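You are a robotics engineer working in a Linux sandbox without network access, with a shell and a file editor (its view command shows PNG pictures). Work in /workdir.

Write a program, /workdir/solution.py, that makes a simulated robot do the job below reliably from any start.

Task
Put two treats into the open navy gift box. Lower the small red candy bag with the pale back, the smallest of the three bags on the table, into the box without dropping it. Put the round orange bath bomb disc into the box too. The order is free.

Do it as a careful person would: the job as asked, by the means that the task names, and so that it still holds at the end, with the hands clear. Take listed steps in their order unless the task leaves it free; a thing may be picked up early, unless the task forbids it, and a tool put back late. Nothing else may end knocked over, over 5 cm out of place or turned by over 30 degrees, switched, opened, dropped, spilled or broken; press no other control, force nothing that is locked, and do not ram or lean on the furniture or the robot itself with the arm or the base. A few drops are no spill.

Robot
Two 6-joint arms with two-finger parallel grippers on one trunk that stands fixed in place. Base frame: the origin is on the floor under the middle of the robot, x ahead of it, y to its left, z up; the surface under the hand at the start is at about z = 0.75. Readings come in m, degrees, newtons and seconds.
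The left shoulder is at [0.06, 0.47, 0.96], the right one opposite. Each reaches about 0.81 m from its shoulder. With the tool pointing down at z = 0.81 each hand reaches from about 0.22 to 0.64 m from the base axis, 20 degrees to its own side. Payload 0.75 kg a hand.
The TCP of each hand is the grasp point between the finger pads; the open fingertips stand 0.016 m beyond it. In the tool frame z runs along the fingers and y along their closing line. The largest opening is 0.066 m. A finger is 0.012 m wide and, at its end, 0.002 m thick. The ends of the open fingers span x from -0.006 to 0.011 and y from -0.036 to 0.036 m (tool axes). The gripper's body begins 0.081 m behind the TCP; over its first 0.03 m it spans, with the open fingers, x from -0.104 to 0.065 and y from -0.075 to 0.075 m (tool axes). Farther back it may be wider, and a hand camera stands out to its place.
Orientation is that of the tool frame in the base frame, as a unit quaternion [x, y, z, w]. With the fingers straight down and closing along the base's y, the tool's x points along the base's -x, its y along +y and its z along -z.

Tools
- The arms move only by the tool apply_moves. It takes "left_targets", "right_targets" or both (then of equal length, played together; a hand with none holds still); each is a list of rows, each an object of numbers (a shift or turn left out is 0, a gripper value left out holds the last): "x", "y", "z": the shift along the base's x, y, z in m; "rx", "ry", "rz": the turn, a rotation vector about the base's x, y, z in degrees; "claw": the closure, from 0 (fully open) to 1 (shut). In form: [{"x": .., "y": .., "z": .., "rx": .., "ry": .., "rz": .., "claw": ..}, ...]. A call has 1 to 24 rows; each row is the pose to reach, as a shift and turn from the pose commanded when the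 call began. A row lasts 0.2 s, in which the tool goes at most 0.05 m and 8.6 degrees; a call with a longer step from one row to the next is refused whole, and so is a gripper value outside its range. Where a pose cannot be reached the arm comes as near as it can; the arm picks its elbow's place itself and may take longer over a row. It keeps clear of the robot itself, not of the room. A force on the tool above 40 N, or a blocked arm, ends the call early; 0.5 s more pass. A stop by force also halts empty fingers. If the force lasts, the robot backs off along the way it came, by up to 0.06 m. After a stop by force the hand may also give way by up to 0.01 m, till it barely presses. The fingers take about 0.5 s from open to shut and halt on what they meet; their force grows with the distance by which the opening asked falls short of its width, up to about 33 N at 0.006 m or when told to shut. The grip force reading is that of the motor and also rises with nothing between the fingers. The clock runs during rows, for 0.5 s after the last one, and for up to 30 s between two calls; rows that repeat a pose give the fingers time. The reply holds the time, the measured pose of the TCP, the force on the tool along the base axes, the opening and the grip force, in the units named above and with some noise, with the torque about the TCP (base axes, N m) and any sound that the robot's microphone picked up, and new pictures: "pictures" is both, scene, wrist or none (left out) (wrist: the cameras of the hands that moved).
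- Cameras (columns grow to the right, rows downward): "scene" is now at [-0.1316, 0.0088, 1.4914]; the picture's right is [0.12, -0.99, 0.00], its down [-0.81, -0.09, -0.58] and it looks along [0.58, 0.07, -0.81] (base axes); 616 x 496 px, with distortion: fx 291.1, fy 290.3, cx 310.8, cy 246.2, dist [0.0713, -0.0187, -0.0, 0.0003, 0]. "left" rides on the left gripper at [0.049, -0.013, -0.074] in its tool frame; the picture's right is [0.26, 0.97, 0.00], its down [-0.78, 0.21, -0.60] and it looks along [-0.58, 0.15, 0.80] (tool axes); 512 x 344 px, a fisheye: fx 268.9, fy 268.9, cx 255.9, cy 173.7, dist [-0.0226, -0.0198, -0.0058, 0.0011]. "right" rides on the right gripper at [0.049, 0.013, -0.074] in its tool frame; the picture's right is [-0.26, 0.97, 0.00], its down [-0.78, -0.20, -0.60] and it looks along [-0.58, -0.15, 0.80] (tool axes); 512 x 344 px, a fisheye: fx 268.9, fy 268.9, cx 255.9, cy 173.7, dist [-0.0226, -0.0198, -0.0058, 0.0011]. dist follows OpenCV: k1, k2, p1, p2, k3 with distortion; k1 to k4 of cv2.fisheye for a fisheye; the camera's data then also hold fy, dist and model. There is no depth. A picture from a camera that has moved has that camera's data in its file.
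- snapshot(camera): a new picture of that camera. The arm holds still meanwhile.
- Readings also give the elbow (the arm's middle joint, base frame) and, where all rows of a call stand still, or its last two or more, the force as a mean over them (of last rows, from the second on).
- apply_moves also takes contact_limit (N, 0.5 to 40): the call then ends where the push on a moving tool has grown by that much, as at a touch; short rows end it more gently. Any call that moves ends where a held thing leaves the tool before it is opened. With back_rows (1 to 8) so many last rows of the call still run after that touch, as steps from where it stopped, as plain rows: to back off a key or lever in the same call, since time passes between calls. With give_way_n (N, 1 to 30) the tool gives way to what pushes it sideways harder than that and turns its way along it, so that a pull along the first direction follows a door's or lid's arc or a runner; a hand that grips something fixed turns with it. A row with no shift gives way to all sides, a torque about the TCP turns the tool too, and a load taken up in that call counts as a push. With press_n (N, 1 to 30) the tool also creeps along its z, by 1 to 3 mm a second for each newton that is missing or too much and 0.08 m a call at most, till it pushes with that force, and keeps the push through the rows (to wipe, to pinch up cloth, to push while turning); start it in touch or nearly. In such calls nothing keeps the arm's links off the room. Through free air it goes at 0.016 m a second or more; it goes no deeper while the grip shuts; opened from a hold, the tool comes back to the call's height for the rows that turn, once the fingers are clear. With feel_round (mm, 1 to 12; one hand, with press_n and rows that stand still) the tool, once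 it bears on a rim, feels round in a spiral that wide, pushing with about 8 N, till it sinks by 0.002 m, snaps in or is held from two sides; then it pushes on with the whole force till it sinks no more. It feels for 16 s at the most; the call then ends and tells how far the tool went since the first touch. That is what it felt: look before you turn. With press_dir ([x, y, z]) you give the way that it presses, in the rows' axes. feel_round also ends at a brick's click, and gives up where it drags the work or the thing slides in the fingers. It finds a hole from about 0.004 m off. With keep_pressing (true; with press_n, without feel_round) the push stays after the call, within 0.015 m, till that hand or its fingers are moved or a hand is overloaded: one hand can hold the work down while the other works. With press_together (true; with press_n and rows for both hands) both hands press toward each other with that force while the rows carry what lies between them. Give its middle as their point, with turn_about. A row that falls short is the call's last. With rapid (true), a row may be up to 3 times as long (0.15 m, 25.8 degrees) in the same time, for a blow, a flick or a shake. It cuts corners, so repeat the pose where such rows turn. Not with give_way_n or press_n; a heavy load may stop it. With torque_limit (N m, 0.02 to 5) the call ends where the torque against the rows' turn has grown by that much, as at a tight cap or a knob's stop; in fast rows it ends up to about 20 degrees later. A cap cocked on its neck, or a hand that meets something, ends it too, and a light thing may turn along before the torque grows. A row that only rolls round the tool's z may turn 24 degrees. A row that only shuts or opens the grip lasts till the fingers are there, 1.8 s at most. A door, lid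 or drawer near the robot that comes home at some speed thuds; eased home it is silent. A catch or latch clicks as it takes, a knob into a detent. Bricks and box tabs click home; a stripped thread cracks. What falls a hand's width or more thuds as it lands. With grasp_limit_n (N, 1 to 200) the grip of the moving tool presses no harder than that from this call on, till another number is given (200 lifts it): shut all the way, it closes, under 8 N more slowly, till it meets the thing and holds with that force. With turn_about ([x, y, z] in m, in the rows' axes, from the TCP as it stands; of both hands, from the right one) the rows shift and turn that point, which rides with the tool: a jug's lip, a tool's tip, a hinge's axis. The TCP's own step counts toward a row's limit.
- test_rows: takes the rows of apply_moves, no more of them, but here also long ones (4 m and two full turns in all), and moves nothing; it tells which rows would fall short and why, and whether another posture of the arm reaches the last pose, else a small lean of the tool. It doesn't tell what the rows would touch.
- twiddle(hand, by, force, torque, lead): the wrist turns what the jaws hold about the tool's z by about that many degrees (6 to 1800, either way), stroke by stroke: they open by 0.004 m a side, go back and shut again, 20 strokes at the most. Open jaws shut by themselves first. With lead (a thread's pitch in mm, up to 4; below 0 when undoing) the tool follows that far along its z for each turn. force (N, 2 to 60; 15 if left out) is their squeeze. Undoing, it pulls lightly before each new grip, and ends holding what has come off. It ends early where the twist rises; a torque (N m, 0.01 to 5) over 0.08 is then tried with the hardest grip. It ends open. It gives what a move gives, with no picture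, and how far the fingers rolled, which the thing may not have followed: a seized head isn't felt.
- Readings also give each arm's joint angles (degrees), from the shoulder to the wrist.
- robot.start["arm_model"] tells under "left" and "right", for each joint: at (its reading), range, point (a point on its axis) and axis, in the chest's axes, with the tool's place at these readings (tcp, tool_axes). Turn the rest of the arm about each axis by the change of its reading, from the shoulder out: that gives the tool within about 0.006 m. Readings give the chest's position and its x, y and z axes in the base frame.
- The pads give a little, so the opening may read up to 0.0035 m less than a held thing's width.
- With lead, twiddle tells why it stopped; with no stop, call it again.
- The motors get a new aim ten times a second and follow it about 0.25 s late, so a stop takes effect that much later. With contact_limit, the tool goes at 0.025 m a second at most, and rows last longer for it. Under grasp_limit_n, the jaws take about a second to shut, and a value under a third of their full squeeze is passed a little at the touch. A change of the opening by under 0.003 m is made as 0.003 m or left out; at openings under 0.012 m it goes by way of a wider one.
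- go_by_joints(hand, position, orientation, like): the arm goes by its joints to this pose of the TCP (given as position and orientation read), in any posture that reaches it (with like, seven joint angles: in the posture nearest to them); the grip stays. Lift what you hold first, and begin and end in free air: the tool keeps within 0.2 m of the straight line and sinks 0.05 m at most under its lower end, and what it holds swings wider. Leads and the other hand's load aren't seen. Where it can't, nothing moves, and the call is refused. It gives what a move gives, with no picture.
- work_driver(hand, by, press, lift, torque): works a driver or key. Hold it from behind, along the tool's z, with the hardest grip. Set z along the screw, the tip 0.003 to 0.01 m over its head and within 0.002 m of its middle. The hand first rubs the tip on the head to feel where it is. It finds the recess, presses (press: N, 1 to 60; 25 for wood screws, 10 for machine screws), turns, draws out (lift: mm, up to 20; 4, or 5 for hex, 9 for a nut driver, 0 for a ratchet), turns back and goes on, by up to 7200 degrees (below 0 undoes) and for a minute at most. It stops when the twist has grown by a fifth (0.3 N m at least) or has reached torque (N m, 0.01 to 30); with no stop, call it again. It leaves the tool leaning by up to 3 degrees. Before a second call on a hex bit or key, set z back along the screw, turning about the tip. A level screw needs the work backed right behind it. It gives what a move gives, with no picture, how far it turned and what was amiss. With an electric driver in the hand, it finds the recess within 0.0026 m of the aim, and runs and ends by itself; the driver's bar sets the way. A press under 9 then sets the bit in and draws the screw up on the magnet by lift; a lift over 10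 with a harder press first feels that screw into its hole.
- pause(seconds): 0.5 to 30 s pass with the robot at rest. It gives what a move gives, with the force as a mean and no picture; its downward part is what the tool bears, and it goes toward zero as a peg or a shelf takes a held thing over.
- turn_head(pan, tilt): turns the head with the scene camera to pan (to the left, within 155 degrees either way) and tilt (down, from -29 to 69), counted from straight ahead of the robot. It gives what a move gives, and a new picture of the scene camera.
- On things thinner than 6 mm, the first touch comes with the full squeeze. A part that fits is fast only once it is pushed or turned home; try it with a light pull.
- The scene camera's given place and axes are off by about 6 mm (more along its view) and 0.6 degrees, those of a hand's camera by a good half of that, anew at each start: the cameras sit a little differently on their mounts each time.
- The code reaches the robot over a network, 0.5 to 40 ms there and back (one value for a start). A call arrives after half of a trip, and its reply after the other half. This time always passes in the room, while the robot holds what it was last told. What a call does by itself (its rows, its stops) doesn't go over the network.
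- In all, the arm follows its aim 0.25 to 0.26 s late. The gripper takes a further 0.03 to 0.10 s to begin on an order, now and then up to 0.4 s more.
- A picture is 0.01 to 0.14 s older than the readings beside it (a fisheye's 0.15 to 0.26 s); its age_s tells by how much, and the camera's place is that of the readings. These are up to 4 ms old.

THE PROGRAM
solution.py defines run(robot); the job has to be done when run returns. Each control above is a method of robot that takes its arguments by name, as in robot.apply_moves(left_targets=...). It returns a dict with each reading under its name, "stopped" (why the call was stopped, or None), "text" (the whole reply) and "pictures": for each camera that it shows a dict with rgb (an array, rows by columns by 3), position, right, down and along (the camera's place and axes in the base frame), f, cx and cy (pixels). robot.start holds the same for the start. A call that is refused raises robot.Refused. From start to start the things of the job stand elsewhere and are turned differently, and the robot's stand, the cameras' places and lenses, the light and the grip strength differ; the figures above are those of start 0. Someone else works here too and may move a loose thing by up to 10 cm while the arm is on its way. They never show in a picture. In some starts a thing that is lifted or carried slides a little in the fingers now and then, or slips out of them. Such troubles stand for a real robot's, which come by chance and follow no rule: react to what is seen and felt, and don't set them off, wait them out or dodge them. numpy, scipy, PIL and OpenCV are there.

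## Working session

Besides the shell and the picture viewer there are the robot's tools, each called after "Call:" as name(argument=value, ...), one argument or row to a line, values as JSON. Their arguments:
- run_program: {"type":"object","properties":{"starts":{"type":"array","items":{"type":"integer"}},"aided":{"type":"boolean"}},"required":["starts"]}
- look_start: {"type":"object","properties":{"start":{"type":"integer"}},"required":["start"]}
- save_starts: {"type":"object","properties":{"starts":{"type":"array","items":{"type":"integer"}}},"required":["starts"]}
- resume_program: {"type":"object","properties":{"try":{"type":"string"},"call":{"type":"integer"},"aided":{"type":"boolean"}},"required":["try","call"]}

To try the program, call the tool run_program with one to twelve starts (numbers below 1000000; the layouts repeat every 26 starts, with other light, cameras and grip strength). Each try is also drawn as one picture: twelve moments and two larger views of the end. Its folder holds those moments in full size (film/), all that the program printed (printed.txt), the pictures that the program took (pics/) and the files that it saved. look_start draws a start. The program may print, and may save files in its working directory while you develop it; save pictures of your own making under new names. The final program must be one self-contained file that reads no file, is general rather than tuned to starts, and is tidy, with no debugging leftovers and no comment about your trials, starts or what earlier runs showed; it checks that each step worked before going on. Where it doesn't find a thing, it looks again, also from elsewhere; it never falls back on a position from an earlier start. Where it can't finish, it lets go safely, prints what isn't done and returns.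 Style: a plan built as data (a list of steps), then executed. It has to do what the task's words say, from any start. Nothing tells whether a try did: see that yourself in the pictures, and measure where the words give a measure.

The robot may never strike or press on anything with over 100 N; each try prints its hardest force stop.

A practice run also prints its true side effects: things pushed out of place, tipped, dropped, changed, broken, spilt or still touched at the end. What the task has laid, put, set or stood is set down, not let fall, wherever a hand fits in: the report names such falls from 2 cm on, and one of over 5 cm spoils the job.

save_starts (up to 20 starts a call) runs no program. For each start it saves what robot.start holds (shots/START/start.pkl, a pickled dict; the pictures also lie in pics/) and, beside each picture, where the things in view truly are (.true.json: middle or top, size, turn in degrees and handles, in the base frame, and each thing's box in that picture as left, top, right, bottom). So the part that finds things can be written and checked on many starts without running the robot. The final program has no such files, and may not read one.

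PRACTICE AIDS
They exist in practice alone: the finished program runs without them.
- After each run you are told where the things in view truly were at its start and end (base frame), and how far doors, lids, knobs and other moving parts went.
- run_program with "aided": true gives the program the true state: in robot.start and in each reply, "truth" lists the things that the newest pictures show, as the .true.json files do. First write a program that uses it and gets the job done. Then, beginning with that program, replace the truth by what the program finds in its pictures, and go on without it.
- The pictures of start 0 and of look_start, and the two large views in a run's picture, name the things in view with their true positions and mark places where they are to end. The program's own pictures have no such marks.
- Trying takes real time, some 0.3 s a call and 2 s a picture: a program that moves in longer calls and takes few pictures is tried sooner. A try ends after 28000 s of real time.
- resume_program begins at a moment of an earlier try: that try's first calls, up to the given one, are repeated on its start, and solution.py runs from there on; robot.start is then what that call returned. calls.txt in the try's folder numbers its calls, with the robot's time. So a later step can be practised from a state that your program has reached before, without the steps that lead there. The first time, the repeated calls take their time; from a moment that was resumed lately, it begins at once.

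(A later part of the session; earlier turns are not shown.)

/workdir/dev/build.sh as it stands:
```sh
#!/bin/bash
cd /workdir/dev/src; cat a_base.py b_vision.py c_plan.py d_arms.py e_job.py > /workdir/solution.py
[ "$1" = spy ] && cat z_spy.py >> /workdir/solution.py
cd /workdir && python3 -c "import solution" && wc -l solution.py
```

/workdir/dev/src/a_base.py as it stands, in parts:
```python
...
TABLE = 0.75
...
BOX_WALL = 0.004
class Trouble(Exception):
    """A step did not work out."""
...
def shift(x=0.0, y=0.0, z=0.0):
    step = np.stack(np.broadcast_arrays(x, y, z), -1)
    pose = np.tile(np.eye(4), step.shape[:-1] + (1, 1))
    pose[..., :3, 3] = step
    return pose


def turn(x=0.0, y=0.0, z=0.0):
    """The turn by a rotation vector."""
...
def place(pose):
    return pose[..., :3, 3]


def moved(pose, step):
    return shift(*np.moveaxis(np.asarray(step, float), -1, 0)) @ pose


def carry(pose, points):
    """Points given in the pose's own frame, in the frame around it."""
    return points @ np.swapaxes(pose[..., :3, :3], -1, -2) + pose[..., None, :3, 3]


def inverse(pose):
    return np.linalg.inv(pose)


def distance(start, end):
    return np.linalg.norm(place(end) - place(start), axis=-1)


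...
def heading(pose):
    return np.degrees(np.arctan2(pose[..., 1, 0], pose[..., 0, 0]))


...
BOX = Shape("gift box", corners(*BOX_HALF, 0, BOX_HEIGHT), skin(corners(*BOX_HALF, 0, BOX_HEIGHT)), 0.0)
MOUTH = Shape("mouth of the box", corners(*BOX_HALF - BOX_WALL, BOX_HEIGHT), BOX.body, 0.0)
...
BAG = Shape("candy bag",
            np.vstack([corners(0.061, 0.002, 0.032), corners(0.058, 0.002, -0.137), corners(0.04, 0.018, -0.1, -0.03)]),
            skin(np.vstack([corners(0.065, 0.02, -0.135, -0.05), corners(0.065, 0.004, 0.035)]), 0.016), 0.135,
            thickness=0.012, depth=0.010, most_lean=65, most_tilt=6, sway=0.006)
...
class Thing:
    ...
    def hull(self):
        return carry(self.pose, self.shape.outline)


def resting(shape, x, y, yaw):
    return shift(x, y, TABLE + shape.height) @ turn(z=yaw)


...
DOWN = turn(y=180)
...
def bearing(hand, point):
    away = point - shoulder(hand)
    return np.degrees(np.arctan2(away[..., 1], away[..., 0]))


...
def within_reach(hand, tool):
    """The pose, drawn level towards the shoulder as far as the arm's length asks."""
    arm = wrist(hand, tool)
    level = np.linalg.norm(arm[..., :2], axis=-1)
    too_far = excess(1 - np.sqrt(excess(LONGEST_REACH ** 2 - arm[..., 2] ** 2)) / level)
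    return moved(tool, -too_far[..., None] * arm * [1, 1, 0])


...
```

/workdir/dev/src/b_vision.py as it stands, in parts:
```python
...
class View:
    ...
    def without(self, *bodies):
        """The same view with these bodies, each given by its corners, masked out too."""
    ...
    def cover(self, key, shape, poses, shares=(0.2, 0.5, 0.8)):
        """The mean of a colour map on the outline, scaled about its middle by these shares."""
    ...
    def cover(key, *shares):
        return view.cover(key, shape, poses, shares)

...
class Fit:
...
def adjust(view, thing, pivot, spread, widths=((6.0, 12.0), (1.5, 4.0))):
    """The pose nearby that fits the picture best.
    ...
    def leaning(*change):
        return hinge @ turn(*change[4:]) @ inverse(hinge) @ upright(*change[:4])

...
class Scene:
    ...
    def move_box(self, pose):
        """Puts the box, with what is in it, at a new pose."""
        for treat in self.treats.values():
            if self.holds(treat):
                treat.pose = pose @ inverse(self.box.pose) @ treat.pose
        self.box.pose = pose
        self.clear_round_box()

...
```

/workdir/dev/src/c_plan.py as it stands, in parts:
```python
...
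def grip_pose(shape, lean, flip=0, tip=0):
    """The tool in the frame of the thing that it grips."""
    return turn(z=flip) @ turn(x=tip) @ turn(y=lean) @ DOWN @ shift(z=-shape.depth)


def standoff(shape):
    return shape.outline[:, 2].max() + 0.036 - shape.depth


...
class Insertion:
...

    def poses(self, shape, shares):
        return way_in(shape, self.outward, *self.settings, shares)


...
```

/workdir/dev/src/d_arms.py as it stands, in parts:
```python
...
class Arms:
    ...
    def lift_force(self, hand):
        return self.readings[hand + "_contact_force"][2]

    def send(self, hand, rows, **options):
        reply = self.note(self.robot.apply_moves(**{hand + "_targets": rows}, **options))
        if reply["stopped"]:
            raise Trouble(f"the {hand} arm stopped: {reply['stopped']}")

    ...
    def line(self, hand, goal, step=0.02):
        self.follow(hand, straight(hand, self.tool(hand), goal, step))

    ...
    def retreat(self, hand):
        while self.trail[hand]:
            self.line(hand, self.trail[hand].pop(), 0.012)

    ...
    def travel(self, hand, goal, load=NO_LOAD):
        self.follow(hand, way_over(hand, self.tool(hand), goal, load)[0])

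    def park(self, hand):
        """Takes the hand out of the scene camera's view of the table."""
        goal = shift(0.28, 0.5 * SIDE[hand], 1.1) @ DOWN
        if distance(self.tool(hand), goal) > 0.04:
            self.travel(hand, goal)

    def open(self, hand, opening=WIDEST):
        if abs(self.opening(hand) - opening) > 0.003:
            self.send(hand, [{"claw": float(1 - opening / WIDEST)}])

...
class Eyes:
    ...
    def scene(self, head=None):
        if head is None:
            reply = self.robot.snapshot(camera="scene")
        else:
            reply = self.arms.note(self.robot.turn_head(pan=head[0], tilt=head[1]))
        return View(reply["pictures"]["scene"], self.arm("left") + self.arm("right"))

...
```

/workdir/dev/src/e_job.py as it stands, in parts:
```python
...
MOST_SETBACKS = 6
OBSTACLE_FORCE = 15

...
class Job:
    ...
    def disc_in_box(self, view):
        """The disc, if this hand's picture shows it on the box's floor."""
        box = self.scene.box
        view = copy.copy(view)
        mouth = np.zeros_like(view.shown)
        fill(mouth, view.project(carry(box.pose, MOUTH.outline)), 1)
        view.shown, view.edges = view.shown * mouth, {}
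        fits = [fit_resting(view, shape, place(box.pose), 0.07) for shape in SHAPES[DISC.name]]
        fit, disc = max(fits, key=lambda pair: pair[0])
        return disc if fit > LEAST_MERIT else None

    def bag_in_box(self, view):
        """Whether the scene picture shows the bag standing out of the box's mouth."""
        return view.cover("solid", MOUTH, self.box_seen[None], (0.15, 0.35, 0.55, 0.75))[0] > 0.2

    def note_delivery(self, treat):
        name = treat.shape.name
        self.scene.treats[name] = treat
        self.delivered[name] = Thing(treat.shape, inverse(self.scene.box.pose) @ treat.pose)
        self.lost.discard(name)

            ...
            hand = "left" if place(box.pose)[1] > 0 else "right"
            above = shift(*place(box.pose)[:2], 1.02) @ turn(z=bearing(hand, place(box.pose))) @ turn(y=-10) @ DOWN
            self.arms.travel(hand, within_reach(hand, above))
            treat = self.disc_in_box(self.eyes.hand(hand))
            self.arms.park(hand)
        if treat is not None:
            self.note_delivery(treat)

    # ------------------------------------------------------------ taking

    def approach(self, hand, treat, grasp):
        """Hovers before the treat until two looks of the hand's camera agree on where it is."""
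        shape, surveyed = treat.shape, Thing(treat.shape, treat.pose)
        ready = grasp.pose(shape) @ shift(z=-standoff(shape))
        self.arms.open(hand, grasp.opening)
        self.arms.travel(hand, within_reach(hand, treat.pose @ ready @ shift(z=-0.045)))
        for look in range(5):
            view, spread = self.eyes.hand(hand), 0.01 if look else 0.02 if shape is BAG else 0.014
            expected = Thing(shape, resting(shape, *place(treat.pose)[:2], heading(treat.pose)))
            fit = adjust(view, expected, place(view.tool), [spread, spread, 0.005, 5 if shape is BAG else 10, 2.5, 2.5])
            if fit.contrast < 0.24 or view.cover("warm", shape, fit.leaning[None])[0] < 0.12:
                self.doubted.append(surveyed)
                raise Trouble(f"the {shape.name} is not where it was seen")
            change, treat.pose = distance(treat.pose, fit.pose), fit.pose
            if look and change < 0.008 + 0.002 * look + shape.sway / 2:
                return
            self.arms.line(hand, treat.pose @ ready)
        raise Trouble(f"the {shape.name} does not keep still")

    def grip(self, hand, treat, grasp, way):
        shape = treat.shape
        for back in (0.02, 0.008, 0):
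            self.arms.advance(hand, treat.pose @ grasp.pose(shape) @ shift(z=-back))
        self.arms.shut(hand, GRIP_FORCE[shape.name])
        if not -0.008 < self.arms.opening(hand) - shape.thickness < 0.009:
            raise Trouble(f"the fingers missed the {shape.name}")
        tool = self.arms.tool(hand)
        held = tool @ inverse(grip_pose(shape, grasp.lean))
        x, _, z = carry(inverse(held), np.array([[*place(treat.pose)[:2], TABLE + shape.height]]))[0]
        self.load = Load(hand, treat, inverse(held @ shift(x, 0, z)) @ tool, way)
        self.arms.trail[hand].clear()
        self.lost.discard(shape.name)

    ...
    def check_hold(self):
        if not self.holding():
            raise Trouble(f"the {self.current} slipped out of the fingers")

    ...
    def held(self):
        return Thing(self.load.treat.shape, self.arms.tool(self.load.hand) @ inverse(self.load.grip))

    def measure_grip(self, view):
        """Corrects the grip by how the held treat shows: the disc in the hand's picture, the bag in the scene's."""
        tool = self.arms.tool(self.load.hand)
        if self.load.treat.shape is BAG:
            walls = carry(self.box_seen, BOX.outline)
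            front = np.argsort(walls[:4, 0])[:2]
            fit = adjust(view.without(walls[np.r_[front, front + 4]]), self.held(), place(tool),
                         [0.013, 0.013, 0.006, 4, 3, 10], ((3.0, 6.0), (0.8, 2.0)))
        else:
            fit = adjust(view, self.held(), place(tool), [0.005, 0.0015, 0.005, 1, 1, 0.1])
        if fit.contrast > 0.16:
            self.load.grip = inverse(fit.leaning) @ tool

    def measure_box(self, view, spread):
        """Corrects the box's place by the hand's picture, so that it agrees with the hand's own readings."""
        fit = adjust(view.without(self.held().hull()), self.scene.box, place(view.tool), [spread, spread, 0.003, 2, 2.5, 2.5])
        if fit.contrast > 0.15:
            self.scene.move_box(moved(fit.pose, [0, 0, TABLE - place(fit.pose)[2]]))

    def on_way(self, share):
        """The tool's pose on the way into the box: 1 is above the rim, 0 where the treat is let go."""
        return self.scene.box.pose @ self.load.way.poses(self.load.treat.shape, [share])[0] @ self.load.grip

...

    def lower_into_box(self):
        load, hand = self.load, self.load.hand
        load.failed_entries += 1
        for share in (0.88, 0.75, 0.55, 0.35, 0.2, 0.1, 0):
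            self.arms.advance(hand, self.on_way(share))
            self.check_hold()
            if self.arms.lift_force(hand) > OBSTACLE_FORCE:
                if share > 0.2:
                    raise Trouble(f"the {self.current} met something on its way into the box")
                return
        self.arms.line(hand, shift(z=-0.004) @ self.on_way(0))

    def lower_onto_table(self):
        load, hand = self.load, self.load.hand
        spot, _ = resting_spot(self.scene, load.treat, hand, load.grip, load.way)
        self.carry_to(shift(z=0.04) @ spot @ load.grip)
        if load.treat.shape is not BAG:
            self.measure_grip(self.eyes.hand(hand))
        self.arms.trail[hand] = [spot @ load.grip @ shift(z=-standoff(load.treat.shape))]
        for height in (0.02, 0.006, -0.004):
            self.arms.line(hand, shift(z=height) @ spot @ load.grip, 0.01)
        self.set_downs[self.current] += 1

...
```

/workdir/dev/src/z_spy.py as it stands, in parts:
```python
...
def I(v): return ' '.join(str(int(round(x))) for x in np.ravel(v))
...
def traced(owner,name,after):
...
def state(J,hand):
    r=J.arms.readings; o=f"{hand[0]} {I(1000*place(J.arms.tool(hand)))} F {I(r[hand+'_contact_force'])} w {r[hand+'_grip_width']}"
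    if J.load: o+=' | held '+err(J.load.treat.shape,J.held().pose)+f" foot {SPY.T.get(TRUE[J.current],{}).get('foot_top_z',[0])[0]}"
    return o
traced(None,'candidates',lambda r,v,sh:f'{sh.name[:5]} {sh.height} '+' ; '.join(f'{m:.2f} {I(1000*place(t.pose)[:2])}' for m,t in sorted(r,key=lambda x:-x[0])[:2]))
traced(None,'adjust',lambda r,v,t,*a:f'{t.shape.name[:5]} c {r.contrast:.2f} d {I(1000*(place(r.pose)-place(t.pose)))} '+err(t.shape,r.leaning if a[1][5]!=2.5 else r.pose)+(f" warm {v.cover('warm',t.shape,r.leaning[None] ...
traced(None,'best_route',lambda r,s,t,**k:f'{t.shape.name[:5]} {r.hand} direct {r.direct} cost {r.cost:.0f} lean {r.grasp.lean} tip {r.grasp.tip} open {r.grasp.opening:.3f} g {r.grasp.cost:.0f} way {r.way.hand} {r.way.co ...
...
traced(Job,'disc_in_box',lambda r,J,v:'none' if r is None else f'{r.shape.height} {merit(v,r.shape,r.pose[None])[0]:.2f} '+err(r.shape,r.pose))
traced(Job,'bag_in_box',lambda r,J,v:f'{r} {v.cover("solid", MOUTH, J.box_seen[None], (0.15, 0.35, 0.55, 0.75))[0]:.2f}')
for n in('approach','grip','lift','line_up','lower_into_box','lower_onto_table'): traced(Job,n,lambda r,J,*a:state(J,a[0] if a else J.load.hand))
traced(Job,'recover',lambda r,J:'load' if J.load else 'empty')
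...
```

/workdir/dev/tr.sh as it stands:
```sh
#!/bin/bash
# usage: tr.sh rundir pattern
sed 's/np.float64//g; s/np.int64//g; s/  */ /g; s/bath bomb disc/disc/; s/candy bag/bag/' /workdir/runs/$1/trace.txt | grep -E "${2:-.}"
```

```bash
cd /workdir/dev && python3 - <<'EOF'
p='src/e_job.py'; s=open(p).read()
s=s.replace("OBSTACLE_FORCE = 15","TOUCH_FORCE = 11")
old=s[s.index("    def bag_in_box"):s.index("    def note_delivery")]
s=s.replace(old,'''    def bag_in_box(self, view, box_pose, share):
        """The bag, if the picture shows that it fills this share of the box's mouth."""
        if view.cover("solid", MOUTH, box_pose[None], np.arange(0.1, 0.9, 0.15))[0] > share:
            return Thing(BAG, box_pose @ shift(z=BAG.height))

''')
old=s[s.index("        box = self.scene.box\n        if name == BAG.name:"):s.index("    # ------------------------------------------------------------ taking")]
s=s.replace(old,'''        box = self.scene.box
        treat = self.bag_in_box(view, box.pose, 0.28) if name == BAG.name else None
        if treat is None:
            hand = "left" if place(box.pose)[1] > 0 else "right"
            above = shift(*place(box.pose)[:2], 1.04) @ turn(z=bearing(hand, place(box.pose))) @ turn(y=5) @ DOWN
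            self.arms.travel(hand, within_reach(hand, above @ shift(0.03)))
            view = self.eyes.hand(hand)
            self.arms.park(hand)
            seen = adjust(view, box, place(view.tool), [0.013, 0.013, 0.003, 2, 2.5, 2.5]).leaning
            treat = self.bag_in_box(view, seen, 0.14) if name == BAG.name else self.disc_in_box(view)
        if treat is not None:
            self.note_delivery(treat)

''')
old=s[s.index("    def approach"):s.index("    def grip(self")]
s=s.replace(old,'''    def approach(self, hand, treat, grasp):
        """Looks at the whole treat from above, then hovers before it until two looks agree on where it is."""
        shape, surveyed = treat.shape, Thing(treat.shape, treat.pose)
        ready = grasp.pose(shape) @ shift(z=-standoff(shape))
        lean = max(grasp.lean, 10) if shape is BAG else grasp.lean
        above = grip_pose(shape, lean, grasp.flip, grasp.tip) @ shift(z=-standoff(shape) - 0.045)
        self.arms.open(hand, grasp.opening)
        self.arms.travel(hand, within_reach(hand, treat.pose @ above))
        spread = [0.018, 0.018, 0.005, 5, 2.5, 2.5] if shape is BAG else [0.014, 0.014, 0.005, 10, 2.5, 2.5]
        for look in range(5):
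            view = self.eyes.hand(hand)
            fit = adjust(view, Thing(shape, resting(shape, *place(treat.pose)[:2], heading(treat.pose))),
                         place(view.tool), spread)
            if fit.contrast < 0.28 or shape is BAG and view.cover("warm", shape, fit.leaning[None], [0.5, 0.9])[0] < 0.12:
                self.doubted.append(surveyed)
                raise Trouble(f"the {shape.name} is not where it was seen")
            change, treat.pose = distance(treat.pose, fit.pose), fit.pose
            if look and change < 0.008 + 0.002 * look + shape.sway / 2:
                return
            if look == 0 and lean != grasp.lean:
                self.arms.travel(hand, treat.pose @ ready)
            else:
                self.arms.line(hand, treat.pose @ ready)
            spread[:2] = 0.005 if shape is BAG else 0.01, 0.01
        raise Trouble(f"the {shape.name} does not keep still")

''')
old=s[s.index("    def measure_grip"):s.index("    def measure_box")]
s=s.replace(old,'''    def measure_grip(self, view):
        """Corrects the grip by how the held treat shows: the disc in the hand's picture, the bag in the scene's."""
        tool = self.arms.tool(self.load.hand)
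        if self.load.treat.shape is BAG:
            walls = carry(self.box_seen, BOX.outline)
            front = np.argsort(walls[:4, 0])[:2]
            fit = adjust(view.without(walls[np.r_[front, front + 4]]), self.held(), place(tool),
                         [0.022, 0.013, 0.005, 4, 3, 12], ((3.0, 6.0), (0.8, 2.0)))
        else:
            fit = adjust(view, self.held(), place(tool), [0.005, 0.0015, 0.005, 1, 1, 0.1])
        if fit.contrast < 0.2:
            self.load.failed_entries += 1
            raise Trouble(f"the {self.current} cannot be made out in the hand")
        self.load.grip = inverse(fit.leaning) @ tool

''')
old=s[s.index("    def lower_into_box"):s.index("    def lower_onto_table")]
s=s.replace(old,'''    def descend(self):
        """Goes down the way in, and a little farther, until something is felt. Gives the treat's height over the floor."""
        hand = self.load.hand
        way = [(self.arms.advance, self.on_way(share)) for share in (0.88, 0.75, 0.55, 0.35, 0.2, 0.1, 0.03)]
        way += [(self.arms.line, shift(z=-depth) @ self.on_way(0)) for depth in np.arange(0, self.load.way.fall + 0.01, 0.004)]
        for move, pose in way:
            move(hand, pose)
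            self.check_hold()
            if self.arms.lift_force(hand) > TOUCH_FORCE:
                break
        return self.held().hull()[:, 2].min() - TABLE - BOX_WALL

    def lower_into_box(self):
        """Sets the treat on the box's floor. Where the hand lands on the rim, it tries again a little to the side."""
        load, hand = self.load, self.load.hand
        load.failed_entries += 1
        for _ in range(3):
            if self.descend() < (0.028 if load.treat.shape is BAG else max(0.014, load.way.fall + 0.005)):
                return
            touch = self.arms.touch_point(hand)
            if load.treat.shape is BAG or np.linalg.norm(touch) < 0.03:
                break
            self.arms.retreat(hand)
            self.scene.move_box(moved(self.scene.box.pose, -0.009 * touch / np.linalg.norm(touch)))
            self.arms.line(hand, self.on_way(1))
        raise Trouble(f"the {self.current} met something on its way into the box")

''')
open(p,'w').write(s)
p='src/d_arms.py'; s=open(p).read()
s=s.replace('''    def send(self''','''    def touch_point(self, hand):
        """Where the tool is held up from below: the level way there from the TCP."""
        torque = self.readings[hand + "_ft_torque"]
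        return np.array([-torque[1], torque[0], 0]) / max(self.lift_force(hand), 1)

    def send(self''')
open(p,'w').write(s)
p='src/c_plan.py'; s=open(p).read()
s=s.replace('''    def poses(self, shape, shares):
        return way_in''','''    @property
    def fall(self):
        return self.settings[5]

    def poses(self, shape, shares):
        return way_in''')
open(p,'w').write(s)
p='src/z_spy.py'; s=open(p).read()
s=s.replace("""lambda r,J,v:f'{r} {v.cover("solid", MOUTH, J.box_seen[None], (0.15, 0.35, 0.55, 0.75))[0]:.2f}')""","""lambda r,J,v,b,sh:f'{r is not None} {v.cover("solid", MOUTH, b[None], np.arange(0.1, 0.9, 0.15))[0]:.2f} of {sh}')
traced(Job,'descend',lambda r,J:f'h {r*1000:.0f} plan {J.load.way.fall*1000:.0f} touch {I(1000*J.arms.touch_point(J.load.hand)[:2])} '+state(J,J.load.hand))""")
s=s.replace("v.cover('warm',t.shape,r.leaning[None])","v.cover('warm',t.shape,r.leaning[None],[.5,.9])")
s=s.replace("'lower_into_box','lower_onto_table')","'lower_onto_table')")
open(p,'w').write(s)
EOF
./build.sh spy
cat > sm.sh <<'EOF'
#!/bin/bash
# summary of runs: sm.sh 016
for d in $(ls -d /workdir/runs/$1_* | sort -V); do n=$(basename $d); echo "== $n"; /workdir/dev/tr.sh $n 'best_route|descend|_in_box|box_has|line_up|renew|TROUBLE|STOP|Error' | awk '/renew_way/{r=$0;next} /line_up/{print r;next} {print}' | sed 's/^ *[0-9.]* #[0-9]* //; s/best_route/R/; s/descend/D/; s/ w 0.0[0-9]*//; s/ tip 0 open 0.066//; s/renew_way/ W/; s/direct True //; s/ [lr] [-0-9]* [-0-9]* [-0-9]* F [-0-9]* [-0-9]*/ Fz/; s/| held at [-0-9 ]*err/err/; s/ at [-0-9 ]*err/ err/' | cut -c1-130 | awk '/^R/{if(o)print o;o=$0;next}{o=o" ;"$0}END{print o}'; done
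EOF
chmod +x sm.sh
```

```text
1382 solution.py
```

Call:
run_program(
  starts=[38,39,40,41,42,43,44,45,46,47,48,49],
  aided=true,
)

```text
start 38: the program ran to its end; ended at 139 s after 87 calls; force stops 0; side effects: none; picture: runs/016_start38/film.png
truly, at the start (base frame, m): candy bag middle [0.42, 0.25, 0.835], turned 99.0 degrees; navy gift box middle [0.391, -0.016, 0.816], turned 102.0 degrees; bath bomb disc middle [0.332, -0.174, 0.773], turned -99.0 degrees; bath bomb box flap middle [0.473, 0.122, 0.803], turned to 0.0 degrees (shut 0.0, open 150.0); black bath bomb box middle [0.498, -0.002, 0.804], turned 101.0 degrees; ink pad lid middle [0.312, -0.46, 0.753], turned to 180.0 degrees (shut 0.0, open 180.0); ink pad middle [0.384, -0.46, 0.757], turned 90.0 degrees; pouch of crispy chocolates middle [0.55, 0.465, 0.845], turned 78.0 degrees
truly, at the end (base frame, m): candy bag middle [0.367, -0.029, 0.839], turned 101.0 degrees; navy gift box middle [0.389, -0.021, 0.816], turned 101.0 degrees; boo stamp middle [0.335, -0.56, 0.786], turned 100.0 degrees; treat tub middle [0.375, 0.605, 0.785], turned 90.0 degrees; ink pad lid middle [0.312, -0.46, 0.753], turned to 180.0 degrees (shut 0.0, open 180.0); ink pad middle [0.384, -0.46, 0.757], turned 90.0 degrees; pumpkin lamp middle [0.375, -0.7, 0.824], turned 90.0 degrees; pouch of crispy chocolates middle [0.55, 0.465, 0.845], turned 78.0 degrees; candy jar lid middle [0.55, 0.65, 0.862], turned 90.0 degrees; wooden gift tag middle [0.445, -0.565, 0.752], turned 84.0 degrees; candy corn plush toy middle [0.695, -0.54, 0.843]; candy jar middle [0.55, 0.65, 0.807], turned 90.0 degrees
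truly, parts that move: bath bomb box flap turns from 0 (shut) to 150 (open) degrees: 0 at the start, 0 to 0 on the way, 0 at the end; ink pad lid turns from 0 (shut) to 180 (open) degrees: 180 at the start, 180 to 180 on the way, 180 at the end
The bath bomb disc is in the box.
The candy bag is in the box.

start 39: the program ran to its end; ended at 124 s after 82 calls; force stops 0; side effects: none; picture: runs/016_start39/film.png
truly, at the start (base frame, m): candy bag middle [0.359, 0.38, 0.835], turned -19.0 degrees; navy gift box middle [0.43, 0.034, 0.816], turned 102.0 degrees; bath bomb disc middle [0.419, -0.117, 0.773], turned -104.0 degrees; black bath bomb box middle [0.538, 0.048, 0.804], turned 101.0 degrees; bath bomb box flap middle [0.513, 0.172, 0.803], turned to 0.0 degrees (shut 0.0, open 150.0)
truly, at the end (base frame, m): candy bag middle [0.46, 0.041, 0.839], turned -81.0 degrees; navy gift box middle [0.428, 0.033, 0.816], turned 103.0 degrees; boo stamp middle [0.335, -0.51, 0.786], turned 100.0 degrees; pumpkin lamp middle [0.375, -0.65, 0.824], turned 90.0 degrees; ink pad lid middle [0.312, -0.41, 0.753], turned to 180.0 degrees (shut 0.0, open 180.0); treat tub middle [0.375, 0.655, 0.785], turned 90.0 degrees; ink pad middle [0.384, -0.41, 0.757], turned 90.0 degrees; pouch of crispy chocolates middle [0.55, 0.515, 0.845], turned 78.0 degrees; wooden gift tag middle [0.445, -0.515, 0.752], turned 84.0 degrees; candy jar lid middle [0.55, 0.7, 0.862], turned 90.0 degrees; candy corn plush toy middle [0.695, -0.489, 0.843]
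truly, parts that move: bath bomb box flap turns from 0 (shut) to 150 (open) degrees: 0 at the start, 0 to 0 on the way, 0 at the end; ink pad lid turns from 0 (shut) to 180 (open) degrees: 180 at the start, 180 to 180 on the way, 180 at the end
The bath bomb disc is in the box.
The candy bag is in the box.

start 40: the program ran to its end; ended at 119 s after 79 calls; force stops 0; side effects: none; picture: runs/016_start40/film.png
truly, at the start (base frame, m): candy bag middle [0.408, 0.233, 0.835], turned -148.0 degrees; navy gift box middle [0.405, -0.016, 0.816], turned 102.0 degrees; bath bomb disc middle [0.384, -0.298, 0.773], turned -34.0 degrees; bath bomb box flap middle [0.488, 0.122, 0.803], turned to 0.0 degrees (shut 0.0, open 150.0); black bath bomb box middle [0.513, -0.002, 0.804], turned 101.0 degrees
truly, at the end (base frame, m): candy bag middle [0.371, -0.024, 0.839], turned -78.0 degrees; navy gift box middle [0.402, -0.019, 0.816], turned 102.0 degrees; bath bomb disc middle [0.444, -0.029, 0.777], turned -77.0 degrees; boo stamp middle [0.335, -0.56, 0.786], turned 100.0 degrees; treat tub middle [0.375, 0.605, 0.785], turned 90.0 degrees; ink pad lid middle [0.312, -0.46, 0.753], turned to 180.0 degrees (shut 0.0, open 180.0); ink pad middle [0.384, -0.46, 0.757], turned 90.0 degrees; pumpkin lamp middle [0.375, -0.7, 0.824], turned 90.0 degrees; pouch of crispy chocolates middle [0.55, 0.465, 0.845], turned 78.0 degrees; candy jar lid middle [0.55, 0.65, 0.862], turned 90.0 degrees; wooden gift tag middle [0.445, -0.565, 0.752], turned 84.0 degrees; candy corn plush toy middle [0.695, -0.54, 0.843]; candy jar middle [0.55, 0.65, 0.807], turned 90.0 degrees
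truly, parts that move: bath bomb box flap turns from 0 (shut) to 150 (open) degrees: 0 at the start, 0 to 0 on the way, 0 at the end; ink pad lid turns from 0 (shut) to 180 (open) degrees: 180 at the start, 180 to 180 on the way, 180 at the end
The bath bomb disc is in the box.
The candy bag is in the box.

start 41: the program ran to its end; ended at 142 s after 90 calls; force stops 3, the hardest at 40 N; side effects: none; picture: runs/016_start41/film.png
truly, at the start (base frame, m): candy bag middle [0.329, 0.317, 0.835], turned 57.0 degrees; navy gift box middle [0.455, 0.034, 0.816], turned 102.0 degrees; bath bomb disc middle [0.378, -0.147, 0.773], turned 50.0 degrees; bath bomb box flap middle [0.538, 0.172, 0.803], turned to 0.0 degrees (shut 0.0, open 150.0); black bath bomb box middle [0.563, 0.048, 0.804], turned 101.0 degrees
truly, at the end (base frame, m): candy bag middle [0.487, 0.034, 0.839], turned 102.0 degrees; navy gift box middle [0.45, 0.029, 0.816], turned 100.0 degrees; boo stamp middle [0.335, -0.51, 0.786], turned 100.0 degrees; pumpkin lamp middle [0.375, -0.65, 0.824], turned 90.0 degrees; treat tub middle [0.375, 0.655, 0.785], turned 90.0 degrees; ink pad lid middle [0.312, -0.41, 0.753], turned to 180.0 degrees (shut 0.0, open 180.0); ink pad middle [0.384, -0.41, 0.757], turned 90.0 degrees; pouch of crispy chocolates middle [0.55, 0.515, 0.845], turned 78.0 degrees; wooden gift tag middle [0.445, -0.515, 0.752], turned 84.0 degrees; candy jar lid middle [0.55, 0.7, 0.862], turned 90.0 degrees; candy corn plush toy middle [0.695, -0.489, 0.843]
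truly, parts that move: bath bomb box flap turns from 0 (shut) to 150 (open) degrees: 0 at the start, 0 to 0 on the way, 0 at the end; ink pad lid turns from 0 (shut) to 180 (open) degrees: 180 at the start, 180 to 180 on the way, 180 at the end
Setback: the right arm stopped: stopped in row 3 (right hand): the force on the tool passed its limit at 40 N (the readings are from after the stop); the commanded pose is now the measured one
Setback: the right arm stopped: stopped in row 3 (right hand): the force on the tool passed its limit at 40 N (the readings are from after the stop); the commanded pose is now the measured one
Setback: the right arm stopped: stopped in row 1 (right hand): the force on the tool passed its limit at 40 N (the readings are from after the stop); the commanded pose is now the measured one
The bath bomb disc is in the box.
The candy bag is in the box.

start 42: the program ran to its end; ended at 684 s after 502 calls; force stops 0; side effects: none; picture: runs/016_start42/film.png
truly, at the start (base frame, m): candy bag middle [0.441, 0.275, 0.835], turned 169.0 degrees; navy gift box middle [0.575, 0.034, 0.816], turned 102.0 degrees; bath bomb disc middle [0.558, -0.139, 0.773], turned -38.0 degrees; bath bomb box flap middle [0.658, 0.172, 0.803], turned to 0.0 degrees (shut 0.0, open 150.0)
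truly, at the end (base frame, m): candy bag middle [0.526, 0.031, 0.839], turned 89.0 degrees; navy gift box middle [0.547, 0.024, 0.816], turned 84.0 degrees; bath bomb disc middle [0.415, 0.153, 0.773], turned 84.0 degrees; boo stamp middle [0.385, -0.51, 0.786], turned 100.0 degrees; pumpkin lamp middle [0.425, -0.65, 0.824], turned 90.0 degrees; ink pad lid middle [0.362, -0.41, 0.753], turned to 180.0 degrees (shut 0.0, open 180.0); treat tub middle [0.425, 0.655, 0.785], turned 90.0 degrees; ink pad middle [0.434, -0.41, 0.757], turned 90.0 degrees; pouch of crispy chocolates middle [0.6, 0.515, 0.845], turned 78.0 degrees; wooden gift tag middle [0.495, -0.515, 0.752], turned 84.0 degrees; candy jar lid middle [0.6, 0.7, 0.862], turned 90.0 degrees
truly, parts that move: bath bomb box flap turns from 0 (shut) to 150 (open) degrees: 0 at the start, 0 to 0 on the way, 0 at the end; ink pad lid turns from 0 (shut) to 180 (open) degrees: 180 at the start, 180 to 180 on the way, 180 at the end; pumpkin lamp button slides from 0 (shut) to 2 (open) mm: -0 at the start, -0 to -0 on the way, -0 at the end
Setback: the bath bomb disc met something on its way into the box
Setback: the bath bomb disc met something on its way into the box
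Setback: the bath bomb disc met something on its way into the box
Setback: the bath bomb disc met something on its way into the box
Setback: the bath bomb disc met something on its way into the box
Setback: the bath bomb disc met something on its way into the box
NOT DONE: the bath bomb disc is not in the box.
The candy bag is in the box.

start 43: the program ran to its end; ended at 166 s after 101 calls; force stops 0; side effects: none; picture: runs/016_start43/film.png
truly, at the start (base frame, m): candy bag middle [0.371, 0.404, 0.835], turned 176.0 degrees; navy gift box middle [0.514, 0.132, 0.816], turned 102.0 degrees; bath bomb disc middle [0.563, -0.043, 0.773], turned 4.0 degrees; pouch of crispy chocolates middle [0.6, 0.515, 0.845], turned 78.0 degrees; treat tub middle [0.425, 0.655, 0.785], turned 90.0 degrees; candy jar lid middle [0.6, 0.7, 0.862], turned 90.0 degrees; pouch of peanut butter cups middle [0.745, 0.425, 0.847], turned 68.0 degrees
truly, at the end (base frame, m): candy bag middle [0.55, 0.146, 0.839], turned -75.0 degrees; navy gift box middle [0.514, 0.133, 0.816], turned 102.0 degrees; boo stamp middle [0.385, -0.51, 0.786], turned 100.0 degrees; pumpkin lamp middle [0.425, -0.65, 0.824], turned 90.0 degrees; ink pad lid middle [0.362, -0.41, 0.753], turned to 180.0 degrees (shut 0.0, open 180.0); treat tub middle [0.425, 0.655, 0.785], turned 90.0 degrees; ink pad middle [0.434, -0.41, 0.757], turned 90.0 degrees; wooden gift tag middle [0.495, -0.515, 0.752], turned 84.0 degrees; pouch of crispy chocolates middle [0.6, 0.515, 0.845], turned 78.0 degrees; candy jar lid middle [0.6, 0.7, 0.862], turned 90.0 degrees
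truly, parts that move: ink pad lid turns from 0 (shut) to 180 (open) degrees: 180 at the start, 180 to 180 on the way, 180 at the end; bath bomb box flap turns from 0 (shut) to 150 (open) degrees: 0 at the start, 0 to 0 on the way, 0 at the end
The bath bomb disc is in the box.
The candy bag is in the box.

start 44: the program ran to its end; ended at 319 s after 149 calls; force stops 0; side effects: none; picture: runs/016_start44/film.png
truly, at the start (base frame, m): candy bag middle [0.568, 0.294, 0.835], turned 172.0 degrees; navy gift box middle [0.588, 0.034, 0.816], turned 102.0 degrees; bath bomb disc middle [0.411, -0.134, 0.773], turned -78.0 degrees; treat tub middle [0.375, 0.655, 0.785], turned 90.0 degrees; candy jar lid middle [0.55, 0.7, 0.862], turned 90.0 degrees; kitchen scale middle [0.415, 0.825, 0.759], turned 90.0 degrees; candy jar middle [0.55, 0.7, 0.807], turned 90.0 degrees; kitchen scale tare button middle [0.501, 0.88, 0.769], slid to -0.0 (shut 0.0, open 0.002); pouch of crispy chocolates middle [0.55, 0.515, 0.845], turned 78.0 degrees; ink pad lid middle [0.312, -0.41, 0.753], turned to 180.0 degrees (shut 0.0, open 180.0)
truly, at the end (base frame, m): candy bag middle [0.568, 0.294, 0.835], turned 172.0 degrees; navy gift box middle [0.582, 0.033, 0.816], turned 100.0 degrees; bath bomb disc middle [0.563, 0.049, 0.777], turned -74.0 degrees; boo stamp middle [0.335, -0.51, 0.786], turned 100.0 degrees; pumpkin lamp middle [0.375, -0.65, 0.824], turned 90.0 degrees; ink pad lid middle [0.312, -0.41, 0.753], turned to 180.0 degrees (shut 0.0, open 180.0); treat tub middle [0.375, 0.655, 0.785], turned 90.0 degrees; ink pad middle [0.384, -0.41, 0.757], turned 90.0 degrees; pouch of crispy chocolates middle [0.55, 0.515,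 0.845], turned 78.0 degrees; wooden gift tag middle [0.445, -0.515, 0.752], turned 84.0 degrees; candy jar lid middle [0.55, 0.7, 0.862], turned 90.0 degrees; candy corn plush toy middle [0.695, -0.489, 0.843]
truly, parts that move: kitchen scale tare button slides from 0 (shut) to 2 (open) mm: -0 at the start, -0 to -0 on the way, -0 at the end; ink pad lid turns from 0 (shut) to 180 (open) degrees: 180 at the start, 180 to 180 on the way, 180 at the end; pumpkin lamp button slides from 0 (shut) to 2 (open) mm: -0 at the start, -0 to -0 on the way, -0 at the end; bath bomb box flap turns from 0 (shut) to 150 (open) degrees: 0 at the start, 0 to 0 on the way, 0 at the end
Setback: the candy bag is not where it was seen
Setback: the candy bag is not where it was seen
Setback: the candy bag is not where it was seen
Setback: the candy bag is not where it was seen
Setback: the candy bag is not where it was seen
The bath bomb disc is in the box.
NOT DONE: the candy bag is not in the box.

start 45: the program ran to its end; ended at 165 s after 110 calls; force stops 0; side effects: none; picture: runs/016_start45/film.png
truly, at the start (base frame, m): candy bag middle [0.48, 0.294, 0.835], turned 119.0 degrees; navy gift box middle [0.544, -0.004, 0.816], turned 102.0 degrees; bath bomb disc middle [0.405, -0.264, 0.773], turned 7.0 degrees; bath bomb box flap middle [0.627, 0.134, 0.803], turned to 0.0 degrees (shut 0.0, open 150.0); black bath bomb box middle [0.652, 0.01, 0.804], turned 101.0 degrees; pouch of crispy chocolates middle [0.6, 0.415, 0.845], turned 78.0 degrees
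truly, at the end (base frame, m): candy bag middle [0.504, -0.021, 0.839], turned 104.0 degrees; navy gift box middle [0.541, -0.014, 0.816], turned 101.0 degrees; treat tub middle [0.425, 0.555, 0.785], turned 90.0 degrees; ink pad lid middle [0.362, -0.51, 0.753], turned to 180.0 degrees (shut 0.0, open 180.0); boo stamp middle [0.385, -0.61, 0.786], turned 100.0 degrees; ink pad middle [0.434, -0.51, 0.757], turned 90.0 degrees; candy jar lid middle [0.6, 0.6, 0.862], turned 90.0 degrees; pumpkin lamp middle [0.425, -0.75, 0.824], turned 90.0 degrees; pouch of crispy chocolates middle [0.6, 0.415, 0.845], turned 78.0 degrees; wooden gift tag middle [0.495, -0.615, 0.752], turned 84.0 degrees; kitchen scale middle [0.465, 0.725, 0.759], turned 90.0 degrees
truly, parts that move: bath bomb box flap turns from 0 (shut) to 150 (open) degrees: 0 at the start, 0 to 0 on the way, 0 at the end; ink pad lid turns from 0 (shut) to 180 (open) degrees: 180 at the start, 180 to 180 on the way, 180 at the end
The bath bomb disc is in the box.
The candy bag is in the box.

start 46: the program ran to its end; ended at 178 s after 104 calls; force stops 0; side effects: none; picture: runs/016_start46/film.png
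truly, at the start (base frame, m): candy bag middle [0.383, 0.217, 0.835], turned 74.0 degrees; navy gift box middle [0.544, 0.028, 0.816], turned 102.0 degrees; bath bomb disc middle [0.414, -0.187, 0.773], turned 67.0 degrees; bath bomb box flap middle [0.627, 0.166, 0.803], turned to 0.0 degrees (shut 0.0, open 150.0); black bath bomb box middle [0.652, 0.042, 0.804], turned 101.0 degrees
truly, at the end (base frame, m): candy bag middle [0.588, 0.031, 0.839], turned 101.0 degrees; navy gift box middle [0.543, 0.028, 0.816], turned 101.0 degrees; boo stamp middle [0.385, -0.56, 0.786], turned 100.0 degrees; treat tub middle [0.425, 0.605, 0.785], turned 90.0 degrees; ink pad lid middle [0.362, -0.46, 0.753], turned to 180.0 degrees (shut 0.0, open 180.0); ink pad middle [0.434, -0.46, 0.757], turned 90.0 degrees; pumpkin lamp middle [0.425, -0.7, 0.824], turned 90.0 degrees; pouch of crispy chocolates middle [0.6, 0.465, 0.845], turned 78.0 degrees; wooden gift tag middle [0.495, -0.565, 0.752], turned 84.0 degrees; candy jar lid middle [0.6, 0.65, 0.862], turned 90.0 degrees
truly, parts that move: bath bomb box flap turns from 0 (shut) to 150 (open) degrees: 0 at the start, 0 to 0 on the way, 0 at the end; ink pad lid turns from 0 (shut) to 180 (open) degrees: 180 at the start, 180 to 180 on the way, 180 at the end
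The bath bomb disc is in the box.
The candy bag is in the box.

start 47: the program ran to its end; ended at 124 s after 83 calls; force stops 0; side effects: none; picture: runs/016_start47/film.png
truly, at the start (base frame, m): candy bag middle [0.412, 0.257, 0.835], turned -8.0 degrees; navy gift box middle [0.401, -0.066, 0.816], turned 102.0 degrees; bath bomb disc middle [0.331, -0.348, 0.773], turned 91.0 degrees; bath bomb box flap middle [0.483, 0.072, 0.803], turned to 0.0 degrees (shut 0.0, open 150.0); black bath bomb box middle [0.508, -0.052, 0.804], turned 101.0 degrees
truly, at the end (base frame, m): candy bag middle [0.382, -0.075, 0.839], turned -78.0 degrees; navy gift box middle [0.401, -0.066, 0.816], turned 102.0 degrees; treat tub middle [0.375, 0.555, 0.785], turned 90.0 degrees; boo stamp middle [0.335, -0.61, 0.786], turned 100.0 degrees; ink pad lid middle [0.312, -0.51, 0.753], turned to 180.0 degrees (shut 0.0, open 180.0); ink pad middle [0.384, -0.51, 0.757], turned 90.0 degrees; candy jar lid middle [0.55, 0.6, 0.862], turned 90.0 degrees; pouch of crispy chocolates middle [0.55, 0.415, 0.845], turned 78.0 degrees; pumpkin lamp middle [0.375, -0.75, 0.824], turned 90.0 degrees; wooden gift tag middle [0.445, -0.615, 0.752], turned 84.0 degrees; candy jar middle [0.55, 0.6, 0.807], turned 90.0 degrees; kitchen scale middle [0.415, 0.725, 0.759], turned 90.0 degrees; candy corn plush toy middle [0.695, -0.589, 0.843]
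truly, parts that move: bath bomb box flap turns from 0 (shut) to 150 (open) degrees: 0 at the start, 0 to 0 on the way, 0 at the end; ink pad lid turns from 0 (shut) to 180 (open) degrees: 180 at the start, 180 to 180 on the way, 180 at the end
The bath bomb disc is in the box.
The candy bag is in the box.

start 48: the program ran to its end; ended at 132 s after 85 calls; force stops 0; side effects: none; picture: runs/016_start48/film.png
truly, at the start (base frame, m): candy bag middle [0.367, 0.278, 0.835], turned -62.0 degrees; navy gift box middle [0.464, 0.064, 0.816], turned 102.0 degrees; bath bomb disc middle [0.375, -0.035, 0.773], turned -99.0 degrees; bath bomb box flap middle [0.577, 0.185, 0.803], turned to 0.0 degrees (shut 0.0, open 150.0); pouch of crispy chocolates middle [0.55, 0.415, 0.845], turned 78.0 degrees; black bath bomb box middle [0.602, 0.061, 0.804], turned 101.0 degrees
truly, at the end (base frame, m): candy bag middle [0.444, 0.127, 0.839], turned -78.0 degrees; navy gift box middle [0.469, 0.129, 0.816], turned 102.0 degrees; bath bomb disc middle [0.503, 0.137, 0.777], turned -94.0 degrees; treat tub middle [0.375, 0.555, 0.785], turned 90.0 degrees; boo stamp middle [0.335, -0.61, 0.786], turned 100.0 degrees; ink pad lid middle [0.312, -0.51, 0.753], turned to 180.0 degrees (shut 0.0, open 180.0); ink pad middle [0.384, -0.51, 0.757], turned 90.0 degrees; candy jar lid middle [0.55, 0.6, 0.862], turned 90.0 degrees; pouch of crispy chocolates middle [0.55, 0.415, 0.845], turned 78.0 degrees; pumpkin lamp middle [0.375, -0.75, 0.824], turned 90.0 degrees; wooden gift tag middle [0.445, -0.615, 0.752], turned 84.0 degrees; candy jar middle [0.55, 0.6, 0.807], turned 90.0 degrees; candy corn plush toy middle [0.695, -0.589, 0.843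]; kitchen scale middle [0.415, 0.725, 0.759], turned 90.0 degrees
truly, parts that move: bath bomb box flap turns from 0 (shut) to 150 (open) degrees: 0 at the start, 0 to 0 on the way, 0 at the end; ink pad lid turns from 0 (shut) to 180 (open) degrees: 180 at the start, 180 to 180 on the way, 180 at the end
The bath bomb disc is in the box.
The candy bag is in the box.

start 49: the program ran to its end; ended at 331 s after 157 calls; force stops 3, the hardest at 40 N; side effects: none; picture: runs/016_start49/film.png
truly, at the start (base frame, m): candy bag middle [0.5, 0.232, 0.835], turned 62.0 degrees; navy gift box middle [0.494, -0.072, 0.816], turned 102.0 degrees; bath bomb disc middle [0.496, -0.223, 0.773], turned -17.0 degrees; candy jar lid middle [0.55, 0.65, 0.862], turned 90.0 degrees; treat tub middle [0.375, 0.605, 0.785], turned 90.0 degrees; kitchen scale middle [0.415, 0.775, 0.759], turned 90.0 degrees; candy jar middle [0.55, 0.65, 0.807], turned 90.0 degrees; kitchen scale tare button middle [0.501, 0.83, 0.769], slid to -0.0 (shut 0.0, open 0.002); pouch of crispy chocolates middle [0.55, 0.465, 0.845], turned 78.0 degrees; black bath bomb box middle [0.602, -0.058, 0.804], turned 101.0 degrees; tumbler lid middle [0.715, 0.565, 0.92], turned 100.0 degrees; wrapped peanut butter cup middle [0.635, 0.785, 0.762], turned 170.0 degrees; wrapped peanut butter cup middle [0.647, 0.749, 0.762], turned -150.0 degrees; ink pad lid middle [0.312, -0.46, 0.753], turned to 180.0 degrees (shut 0.0, open 180.0); candy bowl middle [0.67, 0.775, 0.781], turned 90.0 degrees; ink pad middle [0.384, -0.46, 0.757], turned 90.0 degrees
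truly, at the end (base frame, m): candy bag middle [0.5, 0.232, 0.835], turned 62.0 degrees; navy gift box middle [0.496, -0.072, 0.816], turned 103.0 degrees; bath bomb disc middle [0.537, -0.093, 0.777], turned 99.0 degrees; boo stamp middle [0.335, -0.56, 0.786], turned 100.0 degrees; treat tub middle [0.375, 0.605, 0.785], turned 90.0 degrees; ink pad lid middle [0.312, -0.46, 0.753], turned to 180.0 degrees (shut 0.0, open 180.0); ink pad middle [0.384, -0.46, 0.757], turned 90.0 degrees; pumpkin lamp middle [0.375, -0.7, 0.824], turned 90.0 degrees; pouch of crispy chocolates middle [0.55, 0.465, 0.845], turned 78.0 degrees; candy jar lid middle [0.55, 0.65, 0.862], turned 90.0 degrees; wooden gift tag middle [0.445, -0.565, 0.752], turned 84.0 degrees; candy corn plush toy middle [0.698, -0.545, 0.842]; candy jar middle [0.55, 0.65, 0.807], turned 90.0 degrees
truly, parts that move: kitchen scale tare button slides from 0 (shut) to 2 (open) mm: -0 at the start, -0 to -0 on the way, -0 at the end; ink pad lid turns from 0 (shut) to 180 (open) degrees: 180 at the start, 180 to 180 on the way, 180 at the end; bath bomb box flap turns from 0 (shut) to 150 (open) degrees: 0 at the start, 0 to 0 on the way, 0 at the end
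Setback: the right arm stopped: stopped in row 3 (right hand): the force on the tool passed its limit at 40 N (the readings are from after the stop); the commanded pose is now the measured one
Setback: the right arm stopped: stopped in row 3 (right hand): the force on the tool passed its limit at 40 N (the readings are from after the stop); the commanded pose is now the measured one
Setback: the right arm stopped: stopped in row 2 (right hand): the force on the tool passed its limit at 40 N (the readings are from after the stop); the commanded pose is now the measured one
Setback: the candy bag is not where it was seen
Setback: the candy bag is not where it was seen
Setback: the candy bag is not where it was seen
The bath bomb disc is in the box.
NOT DONE: the candy bag is not in the box.
```

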